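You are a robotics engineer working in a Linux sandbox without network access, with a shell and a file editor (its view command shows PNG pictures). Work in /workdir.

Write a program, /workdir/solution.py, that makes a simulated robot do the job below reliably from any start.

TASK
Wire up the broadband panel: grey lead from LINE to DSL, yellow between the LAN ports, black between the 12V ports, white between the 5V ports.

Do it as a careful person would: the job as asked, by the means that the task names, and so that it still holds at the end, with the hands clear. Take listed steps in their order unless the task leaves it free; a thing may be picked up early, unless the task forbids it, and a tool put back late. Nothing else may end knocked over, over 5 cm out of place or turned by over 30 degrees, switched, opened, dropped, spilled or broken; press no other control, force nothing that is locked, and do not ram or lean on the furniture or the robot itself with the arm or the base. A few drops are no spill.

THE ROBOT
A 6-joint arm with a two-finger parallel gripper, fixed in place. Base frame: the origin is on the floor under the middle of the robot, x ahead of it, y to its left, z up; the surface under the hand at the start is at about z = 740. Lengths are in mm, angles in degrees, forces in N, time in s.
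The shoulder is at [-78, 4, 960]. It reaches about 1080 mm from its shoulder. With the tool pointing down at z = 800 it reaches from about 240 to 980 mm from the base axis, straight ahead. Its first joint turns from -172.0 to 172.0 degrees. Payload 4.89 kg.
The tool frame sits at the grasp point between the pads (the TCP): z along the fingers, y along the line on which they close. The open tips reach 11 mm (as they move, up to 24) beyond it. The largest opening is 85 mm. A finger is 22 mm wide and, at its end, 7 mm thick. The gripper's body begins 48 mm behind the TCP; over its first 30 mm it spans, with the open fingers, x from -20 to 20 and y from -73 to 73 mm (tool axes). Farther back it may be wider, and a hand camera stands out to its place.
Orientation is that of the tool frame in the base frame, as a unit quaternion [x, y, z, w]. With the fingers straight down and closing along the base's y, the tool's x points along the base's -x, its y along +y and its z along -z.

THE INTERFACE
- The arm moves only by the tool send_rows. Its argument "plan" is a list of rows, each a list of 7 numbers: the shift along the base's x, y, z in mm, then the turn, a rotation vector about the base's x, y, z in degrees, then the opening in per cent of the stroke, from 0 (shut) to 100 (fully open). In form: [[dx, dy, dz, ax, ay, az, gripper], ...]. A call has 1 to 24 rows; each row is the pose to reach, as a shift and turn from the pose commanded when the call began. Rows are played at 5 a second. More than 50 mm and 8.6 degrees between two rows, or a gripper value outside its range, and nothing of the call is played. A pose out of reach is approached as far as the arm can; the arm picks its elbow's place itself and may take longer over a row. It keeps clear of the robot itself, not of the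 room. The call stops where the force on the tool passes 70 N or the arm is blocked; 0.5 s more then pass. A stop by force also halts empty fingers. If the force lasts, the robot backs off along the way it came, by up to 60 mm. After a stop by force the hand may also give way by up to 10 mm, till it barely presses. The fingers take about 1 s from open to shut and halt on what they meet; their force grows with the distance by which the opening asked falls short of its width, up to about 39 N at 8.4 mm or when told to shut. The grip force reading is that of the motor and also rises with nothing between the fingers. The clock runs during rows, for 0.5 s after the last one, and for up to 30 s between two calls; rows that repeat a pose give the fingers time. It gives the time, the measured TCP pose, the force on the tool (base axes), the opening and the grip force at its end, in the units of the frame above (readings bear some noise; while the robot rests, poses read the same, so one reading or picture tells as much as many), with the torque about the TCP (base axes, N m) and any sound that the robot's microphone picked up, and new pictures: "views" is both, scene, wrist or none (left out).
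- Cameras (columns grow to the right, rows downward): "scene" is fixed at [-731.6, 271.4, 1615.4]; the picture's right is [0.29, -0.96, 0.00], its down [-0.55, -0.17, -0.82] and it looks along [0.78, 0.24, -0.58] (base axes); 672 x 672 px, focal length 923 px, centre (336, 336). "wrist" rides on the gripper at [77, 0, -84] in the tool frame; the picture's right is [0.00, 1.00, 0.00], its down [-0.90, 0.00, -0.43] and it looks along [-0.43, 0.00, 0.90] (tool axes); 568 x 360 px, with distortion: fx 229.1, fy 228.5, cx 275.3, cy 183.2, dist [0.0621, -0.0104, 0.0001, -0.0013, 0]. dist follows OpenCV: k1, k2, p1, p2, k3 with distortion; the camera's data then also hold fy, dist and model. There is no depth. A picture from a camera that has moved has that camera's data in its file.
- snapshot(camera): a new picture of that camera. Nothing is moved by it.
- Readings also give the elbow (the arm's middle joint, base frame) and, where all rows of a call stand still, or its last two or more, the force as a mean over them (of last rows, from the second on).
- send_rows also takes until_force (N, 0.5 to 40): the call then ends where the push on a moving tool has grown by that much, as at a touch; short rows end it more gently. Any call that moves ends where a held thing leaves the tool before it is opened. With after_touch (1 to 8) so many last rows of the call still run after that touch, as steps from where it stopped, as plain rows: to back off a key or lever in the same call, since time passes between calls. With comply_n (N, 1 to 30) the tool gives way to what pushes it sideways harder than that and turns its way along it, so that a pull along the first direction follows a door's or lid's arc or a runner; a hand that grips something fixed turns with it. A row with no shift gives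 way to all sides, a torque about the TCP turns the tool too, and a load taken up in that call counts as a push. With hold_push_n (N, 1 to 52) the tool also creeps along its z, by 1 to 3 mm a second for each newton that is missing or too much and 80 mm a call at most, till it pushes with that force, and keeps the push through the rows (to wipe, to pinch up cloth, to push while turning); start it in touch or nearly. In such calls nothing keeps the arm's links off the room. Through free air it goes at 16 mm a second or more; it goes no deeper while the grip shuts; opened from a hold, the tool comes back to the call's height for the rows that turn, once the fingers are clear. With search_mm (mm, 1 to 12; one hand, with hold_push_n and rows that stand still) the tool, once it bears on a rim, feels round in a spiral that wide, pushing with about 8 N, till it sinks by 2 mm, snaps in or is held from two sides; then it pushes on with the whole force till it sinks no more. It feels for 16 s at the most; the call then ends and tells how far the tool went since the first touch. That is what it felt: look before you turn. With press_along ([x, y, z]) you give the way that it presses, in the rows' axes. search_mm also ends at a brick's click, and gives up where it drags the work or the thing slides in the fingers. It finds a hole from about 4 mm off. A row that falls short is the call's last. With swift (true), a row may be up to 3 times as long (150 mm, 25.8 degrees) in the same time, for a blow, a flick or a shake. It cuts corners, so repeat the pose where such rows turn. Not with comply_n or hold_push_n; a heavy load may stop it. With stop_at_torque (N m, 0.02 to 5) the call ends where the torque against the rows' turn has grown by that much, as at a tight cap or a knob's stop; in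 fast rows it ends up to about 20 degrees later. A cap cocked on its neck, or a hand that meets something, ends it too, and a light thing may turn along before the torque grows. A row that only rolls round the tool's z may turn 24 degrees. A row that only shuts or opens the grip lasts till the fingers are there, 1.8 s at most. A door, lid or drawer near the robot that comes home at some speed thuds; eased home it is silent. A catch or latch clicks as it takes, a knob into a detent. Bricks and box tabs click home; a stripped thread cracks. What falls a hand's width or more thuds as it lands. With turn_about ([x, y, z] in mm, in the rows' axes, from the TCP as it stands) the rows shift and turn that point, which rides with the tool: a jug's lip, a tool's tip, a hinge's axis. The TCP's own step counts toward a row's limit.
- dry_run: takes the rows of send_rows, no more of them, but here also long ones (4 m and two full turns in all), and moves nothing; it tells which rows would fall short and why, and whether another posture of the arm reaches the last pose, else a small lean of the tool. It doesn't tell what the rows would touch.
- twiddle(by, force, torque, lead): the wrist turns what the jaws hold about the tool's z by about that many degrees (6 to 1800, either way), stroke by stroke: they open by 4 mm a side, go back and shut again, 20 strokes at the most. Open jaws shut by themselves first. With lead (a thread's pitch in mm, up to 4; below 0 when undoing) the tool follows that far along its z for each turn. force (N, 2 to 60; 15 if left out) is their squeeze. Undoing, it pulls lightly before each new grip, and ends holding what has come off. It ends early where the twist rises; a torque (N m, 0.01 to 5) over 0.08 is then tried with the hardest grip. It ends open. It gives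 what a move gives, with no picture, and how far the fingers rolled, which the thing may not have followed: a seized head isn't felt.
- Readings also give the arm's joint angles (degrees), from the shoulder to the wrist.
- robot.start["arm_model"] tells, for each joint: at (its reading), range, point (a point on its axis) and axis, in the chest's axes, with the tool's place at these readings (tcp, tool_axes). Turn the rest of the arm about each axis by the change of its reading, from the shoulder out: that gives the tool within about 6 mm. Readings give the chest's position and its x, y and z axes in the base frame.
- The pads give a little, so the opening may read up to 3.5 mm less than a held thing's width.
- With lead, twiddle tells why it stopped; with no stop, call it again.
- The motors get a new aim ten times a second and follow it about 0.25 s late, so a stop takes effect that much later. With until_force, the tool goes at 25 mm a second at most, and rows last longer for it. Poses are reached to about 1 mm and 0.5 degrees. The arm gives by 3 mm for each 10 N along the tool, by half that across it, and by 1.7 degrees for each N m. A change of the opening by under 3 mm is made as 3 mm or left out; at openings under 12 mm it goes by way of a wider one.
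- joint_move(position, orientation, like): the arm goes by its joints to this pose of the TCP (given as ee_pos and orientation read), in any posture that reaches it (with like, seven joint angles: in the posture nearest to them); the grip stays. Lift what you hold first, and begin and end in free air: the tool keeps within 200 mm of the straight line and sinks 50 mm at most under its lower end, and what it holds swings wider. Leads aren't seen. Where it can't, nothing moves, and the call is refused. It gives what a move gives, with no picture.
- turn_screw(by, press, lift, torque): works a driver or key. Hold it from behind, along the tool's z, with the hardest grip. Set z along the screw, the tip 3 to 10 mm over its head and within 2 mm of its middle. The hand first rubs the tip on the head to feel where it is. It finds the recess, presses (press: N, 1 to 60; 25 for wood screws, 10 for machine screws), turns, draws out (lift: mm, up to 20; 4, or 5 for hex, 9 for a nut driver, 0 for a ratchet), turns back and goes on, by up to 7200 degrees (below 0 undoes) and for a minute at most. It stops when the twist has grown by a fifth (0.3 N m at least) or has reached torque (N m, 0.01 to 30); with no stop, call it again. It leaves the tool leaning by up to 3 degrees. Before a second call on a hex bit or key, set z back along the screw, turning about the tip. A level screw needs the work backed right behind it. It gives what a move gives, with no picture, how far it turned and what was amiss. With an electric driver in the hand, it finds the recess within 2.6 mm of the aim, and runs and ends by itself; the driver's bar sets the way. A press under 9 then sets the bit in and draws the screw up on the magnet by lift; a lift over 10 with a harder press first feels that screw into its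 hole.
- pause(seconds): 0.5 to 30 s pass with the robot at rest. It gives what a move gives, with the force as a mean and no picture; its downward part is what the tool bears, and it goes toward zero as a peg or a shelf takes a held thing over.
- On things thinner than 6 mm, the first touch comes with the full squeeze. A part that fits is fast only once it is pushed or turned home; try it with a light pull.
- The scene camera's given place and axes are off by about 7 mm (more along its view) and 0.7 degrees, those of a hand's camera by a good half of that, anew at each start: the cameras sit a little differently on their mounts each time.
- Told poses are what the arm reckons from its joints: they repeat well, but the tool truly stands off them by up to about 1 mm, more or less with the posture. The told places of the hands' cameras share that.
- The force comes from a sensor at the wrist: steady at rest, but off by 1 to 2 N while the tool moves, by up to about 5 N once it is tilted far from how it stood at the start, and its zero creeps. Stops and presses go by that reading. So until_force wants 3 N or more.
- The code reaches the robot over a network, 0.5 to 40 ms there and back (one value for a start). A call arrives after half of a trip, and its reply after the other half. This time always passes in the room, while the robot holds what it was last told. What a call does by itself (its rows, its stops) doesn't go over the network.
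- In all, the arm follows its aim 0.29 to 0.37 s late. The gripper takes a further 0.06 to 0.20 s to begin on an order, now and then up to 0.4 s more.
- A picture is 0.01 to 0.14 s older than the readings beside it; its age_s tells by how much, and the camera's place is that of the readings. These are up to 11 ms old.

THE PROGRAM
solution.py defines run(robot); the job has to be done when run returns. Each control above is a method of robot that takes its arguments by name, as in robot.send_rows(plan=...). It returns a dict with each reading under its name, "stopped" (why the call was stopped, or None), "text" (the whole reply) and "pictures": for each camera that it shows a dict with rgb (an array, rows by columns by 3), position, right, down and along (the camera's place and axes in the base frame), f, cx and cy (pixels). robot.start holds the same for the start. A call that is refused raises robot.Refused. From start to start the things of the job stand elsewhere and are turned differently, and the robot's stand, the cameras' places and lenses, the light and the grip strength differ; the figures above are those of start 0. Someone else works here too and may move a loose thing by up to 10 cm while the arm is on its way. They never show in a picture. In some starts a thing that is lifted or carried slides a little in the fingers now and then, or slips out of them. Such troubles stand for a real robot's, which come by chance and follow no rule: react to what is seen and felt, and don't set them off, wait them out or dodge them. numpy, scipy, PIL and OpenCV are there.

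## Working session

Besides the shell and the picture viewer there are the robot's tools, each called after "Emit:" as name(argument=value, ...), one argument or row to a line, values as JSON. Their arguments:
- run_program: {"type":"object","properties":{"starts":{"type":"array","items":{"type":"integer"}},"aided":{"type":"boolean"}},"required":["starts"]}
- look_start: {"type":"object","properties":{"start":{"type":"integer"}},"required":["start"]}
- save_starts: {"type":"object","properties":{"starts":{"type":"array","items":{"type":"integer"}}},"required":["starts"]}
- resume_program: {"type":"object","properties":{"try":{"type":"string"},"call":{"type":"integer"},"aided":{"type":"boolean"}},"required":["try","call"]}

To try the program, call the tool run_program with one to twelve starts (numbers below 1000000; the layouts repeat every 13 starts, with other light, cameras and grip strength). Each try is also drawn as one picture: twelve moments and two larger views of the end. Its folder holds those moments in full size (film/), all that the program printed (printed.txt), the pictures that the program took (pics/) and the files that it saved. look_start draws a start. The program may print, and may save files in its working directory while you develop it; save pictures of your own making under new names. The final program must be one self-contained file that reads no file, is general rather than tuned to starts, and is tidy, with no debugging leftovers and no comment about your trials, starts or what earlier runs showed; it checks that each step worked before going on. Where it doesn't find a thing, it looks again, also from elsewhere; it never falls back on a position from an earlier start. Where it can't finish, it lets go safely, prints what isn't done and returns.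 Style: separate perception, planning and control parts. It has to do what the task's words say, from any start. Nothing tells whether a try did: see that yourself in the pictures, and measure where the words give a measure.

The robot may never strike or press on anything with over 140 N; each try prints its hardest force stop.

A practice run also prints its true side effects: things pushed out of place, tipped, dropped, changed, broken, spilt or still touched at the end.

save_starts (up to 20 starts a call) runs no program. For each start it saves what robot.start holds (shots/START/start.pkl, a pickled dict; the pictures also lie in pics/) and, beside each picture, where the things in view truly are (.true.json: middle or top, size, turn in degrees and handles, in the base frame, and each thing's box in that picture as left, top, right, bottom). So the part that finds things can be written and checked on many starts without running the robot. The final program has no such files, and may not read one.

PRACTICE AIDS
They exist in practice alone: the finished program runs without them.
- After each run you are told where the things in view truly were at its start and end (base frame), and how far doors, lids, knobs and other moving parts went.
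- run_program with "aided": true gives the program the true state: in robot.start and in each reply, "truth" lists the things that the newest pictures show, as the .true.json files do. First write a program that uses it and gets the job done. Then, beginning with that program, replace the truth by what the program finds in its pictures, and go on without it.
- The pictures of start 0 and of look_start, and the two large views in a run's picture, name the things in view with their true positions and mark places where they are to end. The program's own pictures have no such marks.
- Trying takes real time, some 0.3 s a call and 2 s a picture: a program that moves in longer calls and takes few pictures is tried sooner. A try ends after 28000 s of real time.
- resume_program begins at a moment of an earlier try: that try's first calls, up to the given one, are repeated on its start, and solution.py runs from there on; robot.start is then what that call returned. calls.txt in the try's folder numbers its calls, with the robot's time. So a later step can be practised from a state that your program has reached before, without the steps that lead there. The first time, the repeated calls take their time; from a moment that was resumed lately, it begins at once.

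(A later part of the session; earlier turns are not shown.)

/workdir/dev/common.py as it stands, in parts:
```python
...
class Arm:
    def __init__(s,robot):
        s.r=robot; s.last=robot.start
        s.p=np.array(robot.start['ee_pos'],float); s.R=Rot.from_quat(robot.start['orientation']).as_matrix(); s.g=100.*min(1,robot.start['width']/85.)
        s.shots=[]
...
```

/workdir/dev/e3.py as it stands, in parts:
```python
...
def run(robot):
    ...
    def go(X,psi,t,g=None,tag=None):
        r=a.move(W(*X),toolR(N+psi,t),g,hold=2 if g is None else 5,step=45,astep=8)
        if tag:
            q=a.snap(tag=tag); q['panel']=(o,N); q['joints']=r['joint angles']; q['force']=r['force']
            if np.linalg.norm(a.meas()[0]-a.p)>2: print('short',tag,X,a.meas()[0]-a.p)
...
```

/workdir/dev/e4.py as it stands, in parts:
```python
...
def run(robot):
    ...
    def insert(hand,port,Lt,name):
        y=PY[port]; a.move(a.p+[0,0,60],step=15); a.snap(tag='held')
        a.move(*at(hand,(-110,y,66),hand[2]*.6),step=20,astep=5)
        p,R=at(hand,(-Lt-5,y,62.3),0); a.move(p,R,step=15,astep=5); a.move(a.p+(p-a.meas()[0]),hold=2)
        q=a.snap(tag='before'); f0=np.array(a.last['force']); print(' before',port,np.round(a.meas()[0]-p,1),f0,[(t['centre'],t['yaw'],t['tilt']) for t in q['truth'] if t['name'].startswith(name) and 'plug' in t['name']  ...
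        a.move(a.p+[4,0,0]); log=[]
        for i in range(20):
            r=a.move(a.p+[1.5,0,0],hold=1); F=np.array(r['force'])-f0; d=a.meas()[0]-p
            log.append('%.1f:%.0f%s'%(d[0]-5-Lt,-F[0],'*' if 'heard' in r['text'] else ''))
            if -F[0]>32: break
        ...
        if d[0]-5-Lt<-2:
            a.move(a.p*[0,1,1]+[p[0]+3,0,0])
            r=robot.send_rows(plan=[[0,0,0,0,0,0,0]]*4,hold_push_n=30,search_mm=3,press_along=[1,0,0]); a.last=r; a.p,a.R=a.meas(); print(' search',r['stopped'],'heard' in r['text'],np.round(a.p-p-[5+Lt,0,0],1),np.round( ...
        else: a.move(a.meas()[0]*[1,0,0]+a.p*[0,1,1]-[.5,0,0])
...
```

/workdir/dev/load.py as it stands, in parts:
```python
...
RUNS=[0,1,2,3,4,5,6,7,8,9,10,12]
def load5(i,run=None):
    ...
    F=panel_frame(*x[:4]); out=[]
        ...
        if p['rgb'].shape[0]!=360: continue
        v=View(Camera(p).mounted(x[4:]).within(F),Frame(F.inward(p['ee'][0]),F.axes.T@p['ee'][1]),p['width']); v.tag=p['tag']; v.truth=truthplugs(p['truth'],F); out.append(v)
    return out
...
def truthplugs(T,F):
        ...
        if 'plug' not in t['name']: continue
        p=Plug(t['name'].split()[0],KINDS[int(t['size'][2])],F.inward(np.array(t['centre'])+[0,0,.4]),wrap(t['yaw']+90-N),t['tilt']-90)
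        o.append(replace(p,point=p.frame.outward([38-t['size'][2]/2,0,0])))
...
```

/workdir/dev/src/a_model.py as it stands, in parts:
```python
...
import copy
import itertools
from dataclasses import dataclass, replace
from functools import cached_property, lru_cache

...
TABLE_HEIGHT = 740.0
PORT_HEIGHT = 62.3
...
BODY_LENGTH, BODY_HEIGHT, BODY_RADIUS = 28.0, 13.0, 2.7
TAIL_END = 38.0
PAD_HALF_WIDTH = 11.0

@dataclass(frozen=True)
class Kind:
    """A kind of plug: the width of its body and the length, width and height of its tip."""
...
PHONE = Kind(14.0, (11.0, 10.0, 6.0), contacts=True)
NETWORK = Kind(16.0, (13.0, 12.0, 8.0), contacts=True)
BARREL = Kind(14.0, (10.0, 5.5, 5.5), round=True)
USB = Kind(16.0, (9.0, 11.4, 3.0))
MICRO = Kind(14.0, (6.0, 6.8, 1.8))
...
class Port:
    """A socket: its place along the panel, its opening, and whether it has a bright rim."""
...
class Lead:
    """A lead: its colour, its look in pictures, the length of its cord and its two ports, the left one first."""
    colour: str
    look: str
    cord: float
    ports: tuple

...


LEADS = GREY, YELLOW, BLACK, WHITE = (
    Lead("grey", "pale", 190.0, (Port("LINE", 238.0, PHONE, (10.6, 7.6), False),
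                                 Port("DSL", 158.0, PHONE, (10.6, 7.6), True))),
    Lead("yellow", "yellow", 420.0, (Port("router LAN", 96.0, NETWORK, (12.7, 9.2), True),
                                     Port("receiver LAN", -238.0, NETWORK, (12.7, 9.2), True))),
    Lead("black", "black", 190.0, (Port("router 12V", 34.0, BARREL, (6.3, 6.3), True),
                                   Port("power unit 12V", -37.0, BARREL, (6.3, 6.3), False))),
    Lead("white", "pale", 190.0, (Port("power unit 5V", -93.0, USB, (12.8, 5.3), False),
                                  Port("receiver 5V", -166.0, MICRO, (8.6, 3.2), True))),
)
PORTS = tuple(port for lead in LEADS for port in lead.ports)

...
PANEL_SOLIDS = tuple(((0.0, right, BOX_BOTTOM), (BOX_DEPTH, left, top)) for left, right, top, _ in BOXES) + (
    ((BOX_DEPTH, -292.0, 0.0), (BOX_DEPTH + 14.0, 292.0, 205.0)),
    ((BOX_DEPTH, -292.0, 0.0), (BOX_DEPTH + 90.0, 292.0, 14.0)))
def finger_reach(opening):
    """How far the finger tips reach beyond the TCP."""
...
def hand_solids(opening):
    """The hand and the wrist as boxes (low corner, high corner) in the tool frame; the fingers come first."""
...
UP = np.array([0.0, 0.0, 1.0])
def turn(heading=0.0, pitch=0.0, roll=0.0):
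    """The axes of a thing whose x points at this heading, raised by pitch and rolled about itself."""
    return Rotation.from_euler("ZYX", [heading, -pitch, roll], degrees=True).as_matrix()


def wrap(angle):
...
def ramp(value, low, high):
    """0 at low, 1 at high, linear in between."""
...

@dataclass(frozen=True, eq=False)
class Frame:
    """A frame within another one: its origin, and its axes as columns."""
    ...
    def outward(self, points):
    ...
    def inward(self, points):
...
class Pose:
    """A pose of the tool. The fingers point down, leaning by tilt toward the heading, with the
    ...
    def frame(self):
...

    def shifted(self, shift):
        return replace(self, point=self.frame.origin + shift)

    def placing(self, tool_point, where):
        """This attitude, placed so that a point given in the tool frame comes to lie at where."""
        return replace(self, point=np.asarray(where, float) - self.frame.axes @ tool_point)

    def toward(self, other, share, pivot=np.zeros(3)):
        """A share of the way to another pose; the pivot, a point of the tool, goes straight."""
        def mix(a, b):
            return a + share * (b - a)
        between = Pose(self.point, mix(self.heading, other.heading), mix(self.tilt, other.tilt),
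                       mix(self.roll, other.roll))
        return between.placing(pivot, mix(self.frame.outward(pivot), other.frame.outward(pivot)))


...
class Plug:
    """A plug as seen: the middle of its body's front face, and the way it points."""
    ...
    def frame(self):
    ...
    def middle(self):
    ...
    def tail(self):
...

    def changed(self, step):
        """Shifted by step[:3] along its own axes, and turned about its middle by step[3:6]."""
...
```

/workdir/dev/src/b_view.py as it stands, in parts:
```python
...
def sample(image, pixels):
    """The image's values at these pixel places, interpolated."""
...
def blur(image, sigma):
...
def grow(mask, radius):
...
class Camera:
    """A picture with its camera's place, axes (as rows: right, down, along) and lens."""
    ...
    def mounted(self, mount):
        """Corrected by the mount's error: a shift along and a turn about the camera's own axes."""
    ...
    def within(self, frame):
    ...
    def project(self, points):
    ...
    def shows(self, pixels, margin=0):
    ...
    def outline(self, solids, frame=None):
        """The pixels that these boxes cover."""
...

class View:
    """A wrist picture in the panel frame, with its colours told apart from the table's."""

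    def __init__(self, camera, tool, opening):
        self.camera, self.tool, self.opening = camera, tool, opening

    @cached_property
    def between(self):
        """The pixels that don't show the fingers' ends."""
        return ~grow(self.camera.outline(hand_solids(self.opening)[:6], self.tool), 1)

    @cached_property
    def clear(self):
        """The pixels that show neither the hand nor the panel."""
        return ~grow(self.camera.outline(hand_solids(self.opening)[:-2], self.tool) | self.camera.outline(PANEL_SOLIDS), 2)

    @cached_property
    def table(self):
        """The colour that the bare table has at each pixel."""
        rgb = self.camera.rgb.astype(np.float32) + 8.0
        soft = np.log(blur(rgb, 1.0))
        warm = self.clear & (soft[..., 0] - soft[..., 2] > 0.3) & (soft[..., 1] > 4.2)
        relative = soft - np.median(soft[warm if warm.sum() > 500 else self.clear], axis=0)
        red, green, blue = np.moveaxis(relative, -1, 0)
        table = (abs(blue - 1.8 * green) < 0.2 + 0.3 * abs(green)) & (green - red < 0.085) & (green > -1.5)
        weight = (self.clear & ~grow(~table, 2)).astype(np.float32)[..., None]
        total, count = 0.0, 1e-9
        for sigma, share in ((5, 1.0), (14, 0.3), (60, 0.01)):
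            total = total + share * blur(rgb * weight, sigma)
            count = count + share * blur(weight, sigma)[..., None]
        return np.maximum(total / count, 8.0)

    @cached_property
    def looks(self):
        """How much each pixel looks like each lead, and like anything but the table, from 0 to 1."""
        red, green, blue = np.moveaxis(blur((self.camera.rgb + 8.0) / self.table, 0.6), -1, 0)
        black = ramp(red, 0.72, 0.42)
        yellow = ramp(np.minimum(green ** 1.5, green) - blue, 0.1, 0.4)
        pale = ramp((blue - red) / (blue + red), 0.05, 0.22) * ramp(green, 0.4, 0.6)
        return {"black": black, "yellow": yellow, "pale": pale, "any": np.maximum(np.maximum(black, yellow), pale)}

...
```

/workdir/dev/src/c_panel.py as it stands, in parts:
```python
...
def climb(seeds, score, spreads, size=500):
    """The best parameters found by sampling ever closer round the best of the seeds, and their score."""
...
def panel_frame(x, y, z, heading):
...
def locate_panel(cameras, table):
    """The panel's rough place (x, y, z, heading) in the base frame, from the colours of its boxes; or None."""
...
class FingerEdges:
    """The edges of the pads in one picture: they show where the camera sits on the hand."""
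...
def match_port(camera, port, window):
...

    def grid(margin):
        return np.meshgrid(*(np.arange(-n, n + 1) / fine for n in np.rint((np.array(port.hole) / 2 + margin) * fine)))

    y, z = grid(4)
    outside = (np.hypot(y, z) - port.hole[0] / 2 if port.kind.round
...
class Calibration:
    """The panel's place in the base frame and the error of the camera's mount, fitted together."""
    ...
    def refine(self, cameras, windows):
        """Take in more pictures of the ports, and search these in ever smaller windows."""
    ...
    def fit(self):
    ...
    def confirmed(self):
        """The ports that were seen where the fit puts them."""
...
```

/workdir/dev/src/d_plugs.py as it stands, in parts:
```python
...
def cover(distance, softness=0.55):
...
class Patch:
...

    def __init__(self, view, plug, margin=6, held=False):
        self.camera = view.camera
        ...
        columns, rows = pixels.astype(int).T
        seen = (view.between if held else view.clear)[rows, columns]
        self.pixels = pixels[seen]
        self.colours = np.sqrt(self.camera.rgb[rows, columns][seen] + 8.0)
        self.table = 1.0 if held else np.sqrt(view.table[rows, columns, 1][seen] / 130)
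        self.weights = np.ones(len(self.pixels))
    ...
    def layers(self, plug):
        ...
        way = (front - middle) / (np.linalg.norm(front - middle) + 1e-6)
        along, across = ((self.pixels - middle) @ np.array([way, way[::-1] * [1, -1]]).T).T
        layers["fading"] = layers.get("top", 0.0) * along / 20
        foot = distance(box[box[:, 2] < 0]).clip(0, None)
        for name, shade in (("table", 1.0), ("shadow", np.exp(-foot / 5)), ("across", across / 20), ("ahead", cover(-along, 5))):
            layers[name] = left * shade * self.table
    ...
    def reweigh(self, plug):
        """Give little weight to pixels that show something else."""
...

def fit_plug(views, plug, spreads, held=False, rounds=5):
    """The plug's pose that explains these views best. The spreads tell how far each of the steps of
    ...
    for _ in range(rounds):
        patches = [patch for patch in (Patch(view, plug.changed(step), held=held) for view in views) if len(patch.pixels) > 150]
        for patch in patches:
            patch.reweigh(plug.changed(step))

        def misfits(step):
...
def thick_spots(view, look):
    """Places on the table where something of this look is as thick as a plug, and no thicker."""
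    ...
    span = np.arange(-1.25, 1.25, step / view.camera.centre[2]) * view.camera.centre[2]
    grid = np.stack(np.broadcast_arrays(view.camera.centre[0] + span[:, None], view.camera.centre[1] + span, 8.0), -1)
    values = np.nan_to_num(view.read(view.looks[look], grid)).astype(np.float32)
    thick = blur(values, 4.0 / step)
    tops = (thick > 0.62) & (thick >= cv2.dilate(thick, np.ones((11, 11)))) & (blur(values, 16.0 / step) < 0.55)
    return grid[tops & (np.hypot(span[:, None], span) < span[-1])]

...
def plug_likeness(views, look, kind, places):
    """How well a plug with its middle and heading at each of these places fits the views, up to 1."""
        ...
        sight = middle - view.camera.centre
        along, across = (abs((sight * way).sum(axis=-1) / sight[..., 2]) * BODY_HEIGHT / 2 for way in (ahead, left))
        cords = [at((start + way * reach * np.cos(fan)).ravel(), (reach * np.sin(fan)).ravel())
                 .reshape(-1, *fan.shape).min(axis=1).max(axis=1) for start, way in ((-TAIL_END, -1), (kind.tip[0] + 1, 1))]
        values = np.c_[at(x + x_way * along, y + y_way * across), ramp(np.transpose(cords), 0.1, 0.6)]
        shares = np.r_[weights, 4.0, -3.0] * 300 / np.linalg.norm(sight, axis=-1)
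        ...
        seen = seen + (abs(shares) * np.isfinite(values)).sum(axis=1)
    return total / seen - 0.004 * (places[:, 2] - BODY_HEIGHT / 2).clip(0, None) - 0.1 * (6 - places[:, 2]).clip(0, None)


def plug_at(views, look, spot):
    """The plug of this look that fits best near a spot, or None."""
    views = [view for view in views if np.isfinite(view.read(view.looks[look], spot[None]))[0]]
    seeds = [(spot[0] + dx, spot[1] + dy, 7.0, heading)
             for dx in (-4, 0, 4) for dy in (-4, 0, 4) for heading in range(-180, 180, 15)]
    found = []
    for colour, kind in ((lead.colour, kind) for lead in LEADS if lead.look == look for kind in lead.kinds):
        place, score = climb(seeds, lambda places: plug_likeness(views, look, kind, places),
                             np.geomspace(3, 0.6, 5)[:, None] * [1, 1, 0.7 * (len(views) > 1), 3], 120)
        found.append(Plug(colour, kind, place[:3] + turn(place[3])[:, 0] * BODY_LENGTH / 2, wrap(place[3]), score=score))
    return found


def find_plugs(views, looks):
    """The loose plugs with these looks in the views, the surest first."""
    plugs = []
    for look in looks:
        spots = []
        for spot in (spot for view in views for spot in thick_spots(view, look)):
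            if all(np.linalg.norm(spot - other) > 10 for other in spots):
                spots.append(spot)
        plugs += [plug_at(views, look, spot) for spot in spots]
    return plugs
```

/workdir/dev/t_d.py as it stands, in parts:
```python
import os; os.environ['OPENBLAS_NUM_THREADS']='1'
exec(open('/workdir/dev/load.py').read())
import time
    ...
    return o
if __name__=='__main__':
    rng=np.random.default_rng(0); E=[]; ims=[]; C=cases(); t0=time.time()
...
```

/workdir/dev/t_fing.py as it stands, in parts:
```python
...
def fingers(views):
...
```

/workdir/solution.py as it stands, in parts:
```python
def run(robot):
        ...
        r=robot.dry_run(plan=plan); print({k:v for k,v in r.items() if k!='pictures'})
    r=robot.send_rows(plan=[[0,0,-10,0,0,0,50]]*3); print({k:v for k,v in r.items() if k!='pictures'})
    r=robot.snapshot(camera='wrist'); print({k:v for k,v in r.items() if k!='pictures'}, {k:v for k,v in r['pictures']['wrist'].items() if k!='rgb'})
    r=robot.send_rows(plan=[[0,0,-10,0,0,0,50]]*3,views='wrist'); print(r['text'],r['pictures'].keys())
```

```bash
cd /workdir/dev; python - <<'E'
s=open('src/a_model.py').read()
s=s.replace('''    return Rotation.from_euler("ZYX", [heading, -pitch, roll], degrees=True).as_matrix()
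''','''    (a, b, c), (p, q, r) = (wave(np.radians([heading, pitch, roll])) for wave in (np.cos, np.sin))
    return (np.array([[a, -p, 0], [p, a, 0], [0, 0, 1]]) @ np.array([[b, 0, -q], [0, 1, 0], [q, 0, b]])
            @ np.array([[1, 0, 0], [0, c, -r], [0, r, c]]))
''')
s=s.replace('''    def shifted(self, shift):
        return replace(self, point=self.frame.origin + shift)
''','''    def shifted(self, shift):
        return replace(self, point=self.frame.origin + shift)

    def backed(self, distance):
        """Drawn back along the fingers."""
        return self.shifted(-distance * self.frame.axes[:, 2])
''')
s=s.replace('''    def toward(self, other, share, pivot=np.zeros(3)):
        """A share of the way to another pose; the pivot, a point of the tool, goes straight."""
        def mix(a, b):
            return a + share * (b - a)
        between = Pose(self.point, mix(self.heading, other.heading), mix(self.tilt, other.tilt),
                       mix(self.roll, other.roll))
        return between.placing(pivot, mix(self.frame.outward(pivot), other.frame.outward(pivot)))
''','''    def way_to(self, other, stride, angle):
        """The poses on the straight way to another one, at most this far and this angle apart."""
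        start, end = (np.r_[pose.point, pose.heading, pose.tilt, pose.roll] for pose in (self, other))
        count = max(np.linalg.norm((end - start)[:3]) / stride, np.linalg.norm((end - start)[3:]) / angle, 1)
        return [Pose(row[:3], *row[3:]) for row in np.linspace(start, end, int(np.ceil(count)) + 1)[1:]]


def along(waypoints, stride, angle):
    """The poses on the way through these waypoints, without the first one."""
    return [pose for start, end in zip(waypoints, waypoints[1:]) for pose in start.way_to(end, stride, angle)]
''')
s=s.replace('''    colour: str
    kind: Kind
    point: np.ndarray''','''    lead: Lead
    kind: Kind
    point: np.ndarray''')
s=s.replace('''    def changed(self, step):''','''    def solids(self, margin=0.0):
        """Its body, tip and tail as boxes in its own frame."""
        length, width, height = self.kind.tip
        boxes = ((-BODY_LENGTH, 0, self.kind.width, BODY_HEIGHT), (0, length, width, height), (-TAIL_END, 0, 8, 8))
        return [(np.array([rear, -wide / 2, -high / 2]) - margin, np.array([front, wide / 2, high / 2]) + margin)
                for rear, front, wide, high in boxes]

    def changed(self, step):''')
s=s.replace("import itertools\n","import itertools\nimport warnings\n") if 0 else s
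open('src/a_model.py','w').write(s)

s=open('src/b_view.py').read()
a=s.index("class View:")
s=s[:a]+'''class View:
    """A wrist picture in the panel frame, with its colours told apart from the table's."""

    def __init__(self, camera, tool, opening):
        self.camera = camera
        self.clear = ~grow(camera.outline(hand_solids(opening)[:-2], tool) | camera.outline(PANEL_SOLIDS), 2)

    @cached_property
    def table(self):
        """The colour that the bare table has at each pixel."""
        rgb = self.camera.rgb.astype(np.float32) + 8.0
        soft = np.log(blur(rgb, 1.0))
        warm = self.clear & (soft[..., 0] - soft[..., 2] > 0.3) & (soft[..., 1] > 4.2)
        relative = soft - np.median(soft[warm if warm.sum() > 500 else self.clear], axis=0)
        red, green, blue = np.moveaxis(relative, -1, 0)
        table = (abs(blue - 1.8 * green) < 0.2 + 0.3 * abs(green)) & (green - red < 0.085) & (green > -1.5)
        weight = (self.clear & ~grow(~table, 2)).astype(np.float32)[..., None]
        total, count = 0.0, 1e-9
        for sigma, share in ((5, 1.0), (14, 0.3), (60, 0.01)):
            total = total + share * blur(rgb * weight, sigma)
            count = count + share * blur(weight, sigma)[..., None]
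        return np.maximum(total / count, 8.0)

    @cached_property
    def lightness(self):
        """Each pixel's brightness over that of the table as a whole."""
        local = self.table[..., 1]
        return blur((self.camera.rgb[..., 1] + 8.0) / (local ** 0.15 * np.median(local[self.clear]) ** 0.85), 0.6)

    @cached_property
    def looks(self):
        """How much each pixel has each lead's look, and any look but the table's, from 0 to 1."""
        red, green, blue = np.moveaxis(blur((self.camera.rgb + 8.0) / self.table, 0.6), -1, 0)
        cool = ramp((blue - red) / (blue + red), 0.05, 0.22)
        looks = {"black": np.maximum(ramp(red, 0.72, 0.42), cool * ramp(self.lightness, 0.4, 0.3)),
                 "yellow": ramp(np.minimum(green ** 1.5, green) - blue, 0.1, 0.4),
                 "pale": cool * ramp(self.lightness, 0.35, 0.55)}
        return {**looks, "any": np.max([*looks.values(), cool], axis=0)}

    def read(self, image, points, hidden=None):
        """The image's values at these points; NaN where the hand, the panel or a given mask hides them."""
        pixels = self.camera.project(points)
        clear = self.clear if hidden is None else self.clear & ~hidden
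        seen = self.camera.shows(pixels, 1) & (sample(clear.view(np.uint8), pixels) > 0)
        return np.where(seen, sample(image.astype(np.float32, copy=False), pixels), np.nan)


def agreed(readings, quorum=1):
    """The least of several views' readings, and 0 where too few of the views have one."""
    known = np.isfinite(readings)
    return np.where(known.sum(axis=0) >= quorum, np.where(known, readings, 1.0).min(axis=0), 0.0)


def grid(xs, ys, zs):
    return np.stack(np.meshgrid(xs, ys, zs, indexing="ij"), -1).astype(float)


'''
open('src/b_view.py','w').write(s)

s=open('src/c_panel.py').read()
s=s.replace("def grid(margin)","def area(margin)").replace("y, z = grid(","y, z = area(")
open('src/c_panel.py','w').write(s)

s=open('src/d_plugs.py').read()
s=s.replace(", margin=6, held=False):",", margin=6):").replace("(view.between if held else view.clear)","view.clear").replace("1.0 if held else ","").replace("spreads, held=False, rounds","spreads, rounds").replace(", held=held)",")")
s=s.replace("along, across = ((self.pixels","ahead, across = ((self.pixels").replace("* along / 20","* ahead / 20").replace("cover(-along, 5)","cover(-ahead, 5)")
s=s.replace("along, across = (abs((sight","forward, across = (abs((sight").replace("x_way * along","x_way * forward")
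s=s.replace('''        for patch in patches:
            patch.reweigh(plug.changed(step))
''','''        for patch in patches:
            patch.reweigh(plug.changed(step))
''')
s=s.replace('''    grid = np.stack(np.broadcast_arrays(view.camera.centre[0] + span[:, None], view.camera.centre[1] + span, 8.0), -1)
    values = np.nan_to_num(view.read(view.looks[look], grid)).astype(np.float32)
''','''    points = grid(view.camera.centre[0] + span, view.camera.centre[1] + span, 8.0)[:, :, 0]
    values = np.nan_to_num(view.read(view.looks[look], points))
''').replace("return grid[tops","return points[tops")
a=s.index("def plug_at(")
s=s[:a]+'''def plug_at(views, look, spot):
    """The plug of this look that fits best near a spot; None if what lies there has no lead's brightness."""
    views = [view for view in views if np.isfinite(view.read(view.lightness, spot[None]))[0]]
    seeds = [(spot[0] + dx, spot[1] + dy, 7.0, heading)
             for dx in (-4, 0, 4) for dy in (-4, 0, 4) for heading in range(-180, 180, 15)]
    spreads = np.geomspace(3, 0.6, 5)[:, None] * [1, 1, 0.7 * (len(views) > 1), 3]
    found = []
    for lead, kind in ((lead, kind) for lead in LEADS if lead.look == look for kind in lead.kinds):
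        place, score = climb(seeds, lambda places: plug_likeness(views, look, kind, places), spreads, 120)
        found.append(Plug(lead, kind, place[:3] + turn(place[3])[:, 0] * BODY_LENGTH / 2, wrap(place[3]), score=score))
    light = plug_lightness(views, max(found, key=lambda plug: plug.score))
    return max((plug for plug in found if plug.lead.lightness[0] <= light < plug.lead.lightness[1]),
               key=lambda plug: plug.score, default=None)


def plug_lightness(views, plug):
    top = plug.frame.outward(grid((-21, -14, -7), (-2, 2), BODY_HEIGHT / 2).reshape(-1, 3))
    values = np.array([view.read(view.lightness, top) for view in views])
    return np.median(values[np.isfinite(values)]) if np.isfinite(values).any() else np.nan


def find_plugs(views, looks, near=None):
    """The loose plugs with these looks, the surest first; with near, only those round that point."""
    found = []
    for look in looks:
        spots = []
        for spot in (spot for view in views for spot in thick_spots(view, look)):
            if all(np.linalg.norm(spot - other) > 10 for other in spots) and (near is None or np.linalg.norm(spot - near) < 35):
                spots.append(spot)
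        found += [plug_at(views, look, spot) for spot in spots]
    plugs = []
    for plug in sorted((plug for plug in found if plug and plug.score > 0.62), key=lambda plug: -plug.score):
        if all(np.linalg.norm(plug.middle - other.middle) > (24 if other.lead.look == plug.lead.look else 10) for other in plugs):
            plugs.append(plug)
    return plugs


def measure_plug(views, expected):
    """The exact pose and the kind of a plug, from close views; None if there is no such plug near its place."""
    rough = min(find_plugs(views, [expected.lead.look], expected.middle),
                key=lambda plug: np.linalg.norm(plug.middle - expected.middle), default=None)
    if rough is None:
        return None
    fits = []
    for lead, kind in ((lead, kind) for lead in LEADS if lead.look == rough.lead.look for kind in lead.kinds):
        plug, patches = fit_plug(views, replace(rough, lead=lead, kind=kind), (5, 5, 5, 15, 15, 10), 7)
        if len(patches) > 1:
            unusual = max(lead.lightness[0] - plug_lightness(views, plug), plug_lightness(views, plug) - lead.lightness[1], 0)
            fits.append((np.mean([patch.reweigh(plug) for patch in patches]) + unusual, plug))
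    plug = min(fits, key=lambda fit: fit[0], default=(0, None))[1]
    if plug and abs(plug.pitch) < 2 and plug.middle[2] < 8:
        return plug.changed(np.array([0, 0, 0, 0, -plug.pitch, 0]))
    return plug


def seating(view, lead, port):
    """How far a port's plug stands out from its seat, seen from above; None if it has none."""
    gaps = np.arange(-2, 14, 0.25)
    places = np.c_[-gaps - BODY_LENGTH / 2, np.tile([port.y, PORT_HEIGHT, 0.0], (len(gaps), 1))]
    scores = plug_likeness([view], lead.look, port.kind, places)
    return gaps[scores.argmax()] if scores.max() > 0.45 else None


class Scene:
    """What a round of pictures from above shows: the loose plugs, and other things that stand about."""

    def __init__(self, views, leads):
        self.views = views
        self.plugs = [plug for plug in find_plugs(views, sorted({lead.look for lead in leads})) if plug.lead in leads]
        self.clutter = self.find_clutter()

    def plugs_of(self, lead, count=2):
        return [plug for plug in self.plugs if plug.lead is lead][:count]

    def find_clutter(self):
        """Columns, as boxes, that hold whatever is thicker than a cord and taller than a plug."""
        cell, levels = 12.0, np.array([24.0, 50.0, 80.0, 110.0, 140.0])
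        points = grid(np.arange(-480, 100, cell), np.arange(-560, 500, cell), levels)
        taken = np.zeros(points.shape[:3], bool)
        for part, radius, quorum in ((np.s_[:, :, :1], 4, 2), (np.s_[:, :, 1:], 12, 1)):
            thick = [grow(~grow(view.clear & (blur(view.looks["any"], 1.0) < 0.4), radius) & view.clear, radius + 2) for view in self.views]
            taken[part] = agreed([view.read(mask, points[part]) for view, mask in zip(self.views, thick)], quorum) > 0.5
        heights, feet = (taken * levels).max(axis=2), points[:, :, 0] * [1, 1, 0]
        heights[(feet[..., 0] > -50) & (abs(feet[..., 1]) < 310)] = 0
        for plug in self.plugs:
            heights[(heights == levels[0]) & (np.linalg.norm(feet - plug.middle, axis=-1) < 20)] = 0
        feet, heights = feet[heights > 0], heights[heights > 0, None]
        return np.stack([feet - [cell / 2, cell / 2, 0], feet + [cell / 2, cell / 2, 14] + heights * UP], axis=1)

    def litter(self, points):
        """How surely something other than the bare table is at these points; unseen points count as taken."""
        readings = np.array([view.read(view.looks["any"], points) for view in self.views])
        return np.where(np.isfinite(readings).any(axis=0), agreed(readings), 1.0)

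    def cord_points(self, lead):
        """Points on the table that have a lead's look and lie within its length of its plugs."""
        points = grid(np.arange(-400, 30, 2.5), np.arange(-420, 340, 2.5), 2.5).reshape(-1, 3)
        points = points[agreed([view.read(view.looks[lead.look], points) for view in self.views]) > 0.45]
        plugs = self.plugs_of(lead)
        return points[sum(np.linalg.norm(points - plug.tail, axis=1) for plug in plugs) + 0 * points[:, 0] < lead.cord + 25]


class Surroundings:
    """Where other things lie close round a plug."""
    STEP, HALF, LEVELS = 1.5, 48.0, np.array([2.5, 10.0, 16.0, 24.0])

    def __init__(self, views, plug, doubt):
        self.corner = plug.middle[:2] - self.HALF
        span = np.arange(0, 2 * self.HALF, self.STEP)
        points = grid(self.corner[0] + span, self.corner[1] + span, self.LEVELS)
        readings = np.array([view.read(view.looks["any"], points, grow(view.camera.outline(plug.solids(doubt), plug.frame), 2))
                             for view in views])
        self.taken = ramp(agreed(readings, np.where(self.LEVELS < 5, 1, 2)), 0.3, 0.6)

    def hindrance(self, points):
        """The area, in square centimetres, in which things reach up to these points, given 1.5 mm apart."""
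        rows, columns = np.rint((points[:, :2] - self.corner) / self.STEP).astype(int).clip(0, len(self.taken) - 1).T
        return (self.taken[rows, columns] * (points[:, 2:] < self.LEVELS + 2.5)).max(axis=1).sum() * self.STEP ** 2 / 100


'''
s=s.replace("    return total / seen - 0.004 * (places[:, 2] - BODY_HEIGHT / 2).clip(0, None) - 0.1 * (6 - places[:, 2]).clip(0, None)","    return total / seen")
s=s.replace("place, score = climb(seeds, lambda places: plug_likeness(views, look, kind, places), spreads, 120)","""place, score = climb(seeds, lambda places: plug_likeness(views, look, kind, places)
                             - np.interp(places[:, 2], (0, 6, 56), (0.6, 0, 0.2)), spreads, 120)""")
open('src/d_plugs.py','w').write(s)

s=open('src/a_model.py').read()
s=s.replace('''    """A lead: its colour, its look in pictures, the length of its cord and its two ports, the left one first."""
    colour: str
    look: str
''','''    """A lead: its colour, its look and range of brightness in pictures, the length of its cord, and
    its two ports, the left one first."""
    colour: str
    look: str
    lightness: tuple
''')
a=s.index("LEADS = GREY"); b=s.index("PORTS = tuple")
s=s[:a]+'''LEADS = GREY, YELLOW, BLACK, WHITE = (
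    Lead("grey", "pale", (0.72, 1.23), 190.0,
         (Port("LINE", 238.0, PHONE, (10.6, 7.6), False), Port("DSL", 158.0, PHONE, (10.6, 7.6), True))),
    Lead("yellow", "yellow", (0.5, 3.0), 420.0,
         (Port("router LAN", 96.0, NETWORK, (12.7, 9.2), True), Port("receiver LAN", -238.0, NETWORK, (12.7, 9.2), True))),
    Lead("black", "black", (0.0, 0.7), 190.0,
         (Port("router 12V", 34.0, BARREL, (6.3, 6.3), True), Port("power unit 12V", -37.0, BARREL, (6.3, 6.3), False))),
    Lead("white", "pale", (1.23, 3.0), 190.0,
         (Port("power unit 5V", -93.0, USB, (12.8, 5.3), False), Port("receiver 5V", -166.0, MICRO, (8.6, 3.2), True))),
)
'''+s[b:]
s=s.replace('''@dataclass(frozen=True)
class Lead''','''@dataclass(frozen=True, eq=False)
class Lead''')
open('src/a_model.py','w').write(s)
s=open('load.py').read()
s=s.replace("p=Plug(t['name'].split()[0],","p=Plug(next(l for l in LEADS if l.colour==t['name'].split()[0]),")+"\nPlug.colour=property(lambda s:s.lead.colour)\n"
s=s.replace("v.tag=p['tag'];","v.tag=p['tag']; v.tool=Frame(F.inward(p['ee'][0]),F.axes.T@p['ee'][1]);")
open('load.py','w').write(s)
E
cat > t_s.py <<'E'
import os; os.environ['OPENBLAS_NUM_THREADS']='1'
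exec(open('/workdir/dev/load.py').read())
import time
def report(P,T):
    o=[];used=set()
    for p in P:
        t=min(T,key=lambda t:np.linalg.norm(t.middle-p.middle)); d=np.linalg.norm(t.middle-p.middle); a=abs(wrap(p.heading-t.heading))
        if d<10 and t.lead is p.lead:
            used.add(t)
            if d>4.5 or a>10 or p.score<.75 or p.kind!=t.kind: o.append('%s%d/%d %.2f d%.0f a%.0f'%(t.colour[0],t.kind.tip[0],p.kind.tip[0],p.score,d,a))
        else: o.append('FALSE %s %.2f (%d,%d)'%(p.colour,p.score,*p.middle[:2]))
    return ' | '.join(o+['MISS %s (%d,%d)'%(t.colour,*t.middle[:2]) for t in T if t not in used and t.middle[2]<45])
if __name__=='__main__':
  for i in RUNS:
    V=[v for v in load5(i) if v.tag=='over']; T=list({tuple(t.point):t for v in V for t in v.truth}.values())
    t0=time.time(); S=Scene(V,LEADS)
    print(i,'%.1fs'%(time.time()-t0),len(S.clutter),report(S.plugs,T))
E
python t_s.py
```

```text
0 2.0s 579 w6/9 0.80 d2 a2 | FALSE grey 0.70 (-130,-366) | MISS black (-86,-104)
1 1.4s 543 g11/11 0.91 d5 a3 | w9/6 0.83 d1 a4
2 1.5s 483 FALSE grey 0.67 (-129,-370)
3 1.4s 522 y13/13 0.84 d5 a2
4 1.4s 487 FALSE grey 0.63 (-128,-370)
5 1.7s 589 MISS white (-76,-345)
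6 1.6s 616 w9/6 0.87 d1 a2 | MISS black (-92,-140)
7 1.6s 543 
8 2.0s 606 w6/9 0.89 d4 a3 | w9/6 0.85 d1 a5 | FALSE grey 0.64 (-178,-94) | FALSE grey 0.63 (-129,-371)
9 1.8s 641 MISS white (47,-350)
10 1.8s 526 w9/6 0.83 d2 a2 | MISS white (-48,-352)
12 1.4s 586 w9/6 0.93 d2 a0 | b10/10 0.77 d2 a13
```

```bash
cd /workdir/dev; sed -i 's/(0.72, 1.23)/(0.82, 1.23)/' src/a_model.py; python - <<'E'
s=open('src/d_plugs.py').read()
s=s.replace("""        for plug in self.plugs:
            heights[""","""        for plug in (plug for plug in self.plugs if plug.score > 0.75):
            heights[""")
open('src/d_plugs.py','w').write(s)
E
cat > src/e_plan.py <<'E'
# ----------------------------------------------------------------------------------------------
# Planning
# ----------------------------------------------------------------------------------------------

WIDE, NARROW = 30.0, 24.0
CLEAR_HEIGHT = 82.0


def gap(pose, opening, boxes):
    """A lower bound of the distance between the hand and these upright boxes; below 0 if they meet."""
    boxes = boxes[np.linalg.norm(np.clip(pose.point, boxes[:, 0], boxes[:, 1])[:, :2] - pose.point[:2], axis=1) < 230]
    if not len(boxes):
        return 100.0
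    axes, hand = pose.frame.axes.T, np.array(hand_solids(opening), float)
    ways = np.r_[np.eye(3), axes, np.cross(axes[:, None], np.eye(3)).reshape(-1, 3)]
    lengths = np.linalg.norm(ways, axis=1, keepdims=True)
    ways = (ways / (lengths + 1e-9))[lengths[:, 0] > 0.01].T
    apart = abs((pose.frame.outward(hand.mean(axis=1)) @ ways)[:, None] - boxes.mean(axis=1) @ ways)
    sizes = (np.ptp(hand, axis=1) @ abs(axes @ ways))[:, None] + np.ptp(boxes, axis=1) @ abs(ways)
    return float((apart - sizes / 2).max(axis=2).min())


class Room:
    """What the hand has to keep clear of: hard things, and the cords that hang from the seated plugs."""

    def __init__(self, seated=(), clutter=np.zeros((0, 2, 3))):
        self.clutter = clutter
        plugs = [((-48, port.y - 9, PORT_HEIGHT - 7), (0, port.y + 9, PORT_HEIGHT + 7)) for port in seated]
        loops = [((-125, port.y - 42, 25), (0, port.y + 42, PORT_HEIGHT + 5)) for port in seated]
        self.hard = np.r_[np.array([*PANEL_SOLIDS, *plugs], float), clutter]
        self.loops = np.array(loops, float).reshape(-1, 2, 3)
        self.all = np.r_[self.hard, self.loops]

    def route(self, start, goal, opening):
        """The waypoints of a free way between two poses: straight, or else higher and farther from the panel."""
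        def moved(pose, x, z):
            return replace(pose, point=np.array([min(pose.point[0], x), pose.point[1], max(pose.point[2], z)]))

        def clearance(way):
            return min(gap(pose, opening, self.all) for pose in along(way, 12, 6))

        ways = [[start, goal]] + [[start, moved(start, x, z), moved(goal, x, z), goal] for x, z in (
            (100, 115), (-110, 115), (-150, 115), (100, 160), (-190, 160), (100, 250))]
        ways += [[start, moved(start, 100, z), moved(start, -190, z), moved(goal, -190, z), moved(goal, 100, z), goal] for z in (160, 250)]
        wanted = min(8.0, gap(start, opening, self.all) - 0.5, gap(goal, opening, self.all) - 0.5)
        return next((way for way in ways if clearance(way) >= wanted), None) or max(ways, key=clearance)


@dataclass(frozen=True, eq=False)
class Grasp:
    """A way to take a plug. Exact ones allow plugging it in; the others only laying it elsewhere."""
    plug: Plug
    pose: Pose
    opening: float
    backward: bool
    exact: bool
    cost: float

    @property
    def approach(self):
        return self.pose.backed((CLEAR_HEIGHT + 27 - self.pose.point[2]) / np.cos(np.radians(self.pose.tilt)))

    @property
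    def heading(self):
        """The plug's heading once it is held, counted through the wrist's turn."""
        return self.pose.heading - np.sign(self.pose.heading) * 180 * self.backward

    def holding(self, point, heading):
        """The tool's pose that holds the plug level, with its front at this point and at this heading."""
        front = self.pose.frame.inward(self.plug.point) * [1, 0, 1]
        tilt = self.pose.tilt + (self.plug.pitch if self.backward else -self.plug.pitch)
        return Pose(self.pose.point, heading + self.pose.heading - self.heading, tilt).placing(front, point)


def grasp_options(plug, surroundings, exact):
    """Ways to set the fingers round a plug, with costs for a poor hold and for things under the fingers."""
    reach = finger_reach(plug.kind.width)
    ends = np.array([[-PAD_HALF_WIDTH, 0, reach], [PAD_HALF_WIDTH, 0, reach]])
    upright = replace(plug, roll=0.0).frame
    tilts, backs = ((20, 13, 28), (5.5, 8.5)) if exact else ((18, 4, 32), (4, -4, 11))
    for backward, lean, twist, back, floor, (opening, aside) in itertools.product(
            (False,) if exact else (False, True), tilts, (0, -10, 10) if exact else (0, -16, 16), backs, (1.0, 5.5),
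            ((WIDE, 0), (NARROW, 0), (WIDE, -4.5), (WIDE, 4.5))):
        tilt = np.clip(lean + (-plug.pitch if backward else plug.pitch), -5, 38)
        pose = Pose(np.zeros(3), wrap(plug.heading + twist + 180 * backward), tilt)
        tips = ends @ pose.frame.axes.T @ upright.axes
        pose = pose.shifted(upright.outward([-back - tips[:, 0].max(), aside, 1 - BODY_HEIGHT / 2 - tips[:, 2].min()]))
        pose = pose.shifted(UP * max(0.0, floor - pose.frame.outward(ends)[:, 2].min()))
        depth = BODY_HEIGHT / 2 - upright.inward(pose.frame.outward(ends.mean(axis=0)))[2]
        across = np.arange(0.75 - opening / 2 - 8, opening / 2 + 8, 1.5)
        swept = pose.frame.outward(grid(np.arange(-12, 12.1, 1.5), across, reach).reshape(-1, 3))
        swept = swept[abs(upright.inward(swept)[:, 1]) > plug.kind.width / 2]
        cost = (0.04 * abs(lean - tilts[0]) + 0.06 * abs(twist) + 0.12 * abs(back - backs[0]) + 0.1 * abs(aside)
                + 0.3 * (opening == NARROW) + 0.5 * backward + (0.7 if exact else 0.4) * max(0.0, 8 - depth)
                + 14 * surroundings.hindrance(swept))
        if depth > 3.5:
            yield Grasp(plug, pose, opening, backward, exact, cost)


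def plan_grasp(plug, surroundings, room, reach, exact, sense=0):
    """The best grasp for which there is room, or None. With sense 1 or -1, the plug is to come round
    to the panel from the left or from the right."""
    tries = 0
    for grasp in sorted(grasp_options(plug, surroundings, exact), key=lambda grasp: grasp.cost):
        headings = [heading for heading in grasp.pose.heading + np.array([0, -360, 360])
                    if reach.allows(replace(grasp.pose, heading=heading)) and (not exact or heading * sense > -110)]
        if grasp.cost > 16 or tries > 5:
            break
        if not headings:
            continue
        grasp = replace(grasp, pose=replace(grasp.pose, heading=headings[0]))
        descent = along([grasp.approach, grasp.pose], 15, 90)
        if gap(grasp.pose, grasp.opening, room.hard) < 4 or min(gap(pose, grasp.opening, room.hard) for pose in descent) < 4:
            continue
        if exact and not 11 < grasp.holding(np.zeros(3), 0).tilt < 42:
            continue
        tries += 1
        if reach.confirms([grasp.approach, grasp.pose]):
            return replace(grasp, cost=grasp.cost + 2 * (min(gap(pose, grasp.opening, room.loops) for pose in descent) < 0))
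    return None


def plan_looks(grasp, room, reach):
    """Poses for two close pictures of a plug: one from the side, then one from where it will be taken."""
    heading, looks = grasp.pose.heading, []
    inward = -1 if heading > 0 else 1
    for turns in ((60, 80, -60, 45, -80, 110), (0, 15, -15, -35, 130, 160)):
        poses = (Pose(np.zeros(3), heading + inward * angle, tilt).placing([20, 0, distance], grasp.plug.middle)
                 for distance in (72, 104, 135) for angle in turns for tilt in (20, 32, 8))
        looks += itertools.islice((pose for pose in poses if reach.allows(pose) and gap(pose, WIDE, room.all) > 6
                                   and all(abs(pose.heading - other.heading) > 44 for other in looks) and reach.confirms([pose])), 1)
    return looks


def trail(lead, follower, path):
    """The places that a lead's other plug goes through while this one is drawn along a path."""
    places = [np.array(follower[:2])]
    for start, end in zip(path, path[1:]):
        for point in np.linspace(start[:2], end[:2], 9)[1:]:
            apart = np.linalg.norm(point - places[-1])
            places.append(places[-1] + (point - places[-1]) * max(0.0, 1 - (0.9 * lead.cord + 40) / (apart + 1e-6)))
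    return np.array(places)


def bearing(start, end):
    return np.degrees(np.arctan2(end[1] - start[1], end[0] - start[0]))


def under_loop(point):
    """How deep a point lies where the yellow lead will hang, or too near the panel; 0 if it doesn't."""
    middle = np.mean([port.y for port in YELLOW.ports])
    return max(0.0, 190 * (1 - np.hypot(point[0] / 190, (point[1] - middle) / 225)), point[0] + 100)


def sense_of(lead, port):
    """1 if a lead's second plug comes round to this port from the left, -1 if from the right."""
    return 1 if port is lead.ports[0] else -1


def order_cost(plug, other, port):
    """How awkwardly the other plug will come to lie if this one goes into this port first."""
    if other is None:
        return 0.0
    exit_point = np.array([-50.0, port.y])
    heading = bearing(exit_point, trail(plug.lead, other.middle, [plug.middle, exit_point])[-1])
    round_way = (-sense_of(plug.lead, port) * heading) % 360
    return 0.05 * max(0.0, round_way - (115 if port is plug.lead.ports[0] else 160), 70 - round_way) + np.linalg.norm(plug.middle[:2] - exit_point) / 200


def plan_laying(grasp, scene, room, reach, anchor):
    """Where to lay a plug: the waypoints for its front, its heading there and a cost; or None. The
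    anchor is the port that holds the lead's other plug, if any."""
    plug, lead = grasp.plug, grasp.plug.lead
    other = next((other for other in scene.plugs_of(lead) if np.linalg.norm(other.middle - plug.middle) > 25), None)
    far_end = other.middle if other else plug.frame.outward([-lead.cord - 50, 0, 0])
    strangers = np.array([other.middle[:2] for other in scene.plugs if other.lead is not lead] + [[1e3, 1e3]])
    standing = np.r_[room.clutter.mean(axis=1)[:, :2], [[1e3, 1e3]]]
    spots = grid(np.arange(-330, -109, 22), np.arange(-286, 287, 22), BODY_HEIGHT / 2).reshape(-1, 3)
    nearby = grid(np.arange(-27, 28, 3), np.arange(-27, 28, 3), [-4.0]).reshape(-1, 3)
    litter = scene.litter(spots[:, None] + nearby).sum(axis=1) * 0.09
    options = []
    for spot, mess in zip(spots, litter):
        for path in ([plug.middle, spot], [plug.middle, np.array([spot[0], plug.middle[1], spot[2]]), spot])[:1 if anchor else 2]:
            cost = 4 * mess + np.linalg.norm(np.diff(path, axis=0), axis=1).sum() / 250 + 5 * (np.linalg.norm(spot - plug.middle) < 25)
            if anchor:
                side, track = -sense_of(lead, anchor), np.array([[-TAIL_END, anchor.y]])
                length = np.linalg.norm(spot[:2] - track[0])
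                cost += max(0.0, length - 0.8 * lead.cord, 0.6 * lead.cord - length) / 5
                cost += max(0.0, side * bearing(track[0], spot) % 360 - 135) / 8 + max(0.0, spot[0] + 130) / 20
            else:
                track = trail(lead, far_end, path)
                side = np.sign(grasp.heading if abs(grasp.heading) > 50 else spot[1] - track[-1][1]) or 1
                cost += max(0.0, 0.8 * lead.cord - np.linalg.norm(spot[:2] - track[-1])) / 15
                cost += abs((spot[1] + track[-1][1]) / 2 - np.mean([port.y for port in lead.ports])) / 60
                cost += (max(0.0, track[-1][0] + 130) / 15 if lead in (GREY, YELLOW)
                         else sum(under_loop(point - [-15, 0]) for point in (spot[:2], track[-1], (spot[:2] + track[-1]) / 2)) / 10)
            straight = side * bearing(track[-1], spot) % 360
            heading = side * np.clip(straight, 60, 115)
            cost += abs(straight - side * heading) / 40 + 6 * ramp(distance_to(strangers, track[-1], spot[:2]), 55, 20)
            sweep = min(distance_to(standing, a[:2], b[:2]) for a, b in [*zip(path, path[1:]), (track[0], track[-1]), (track[-1], spot)])
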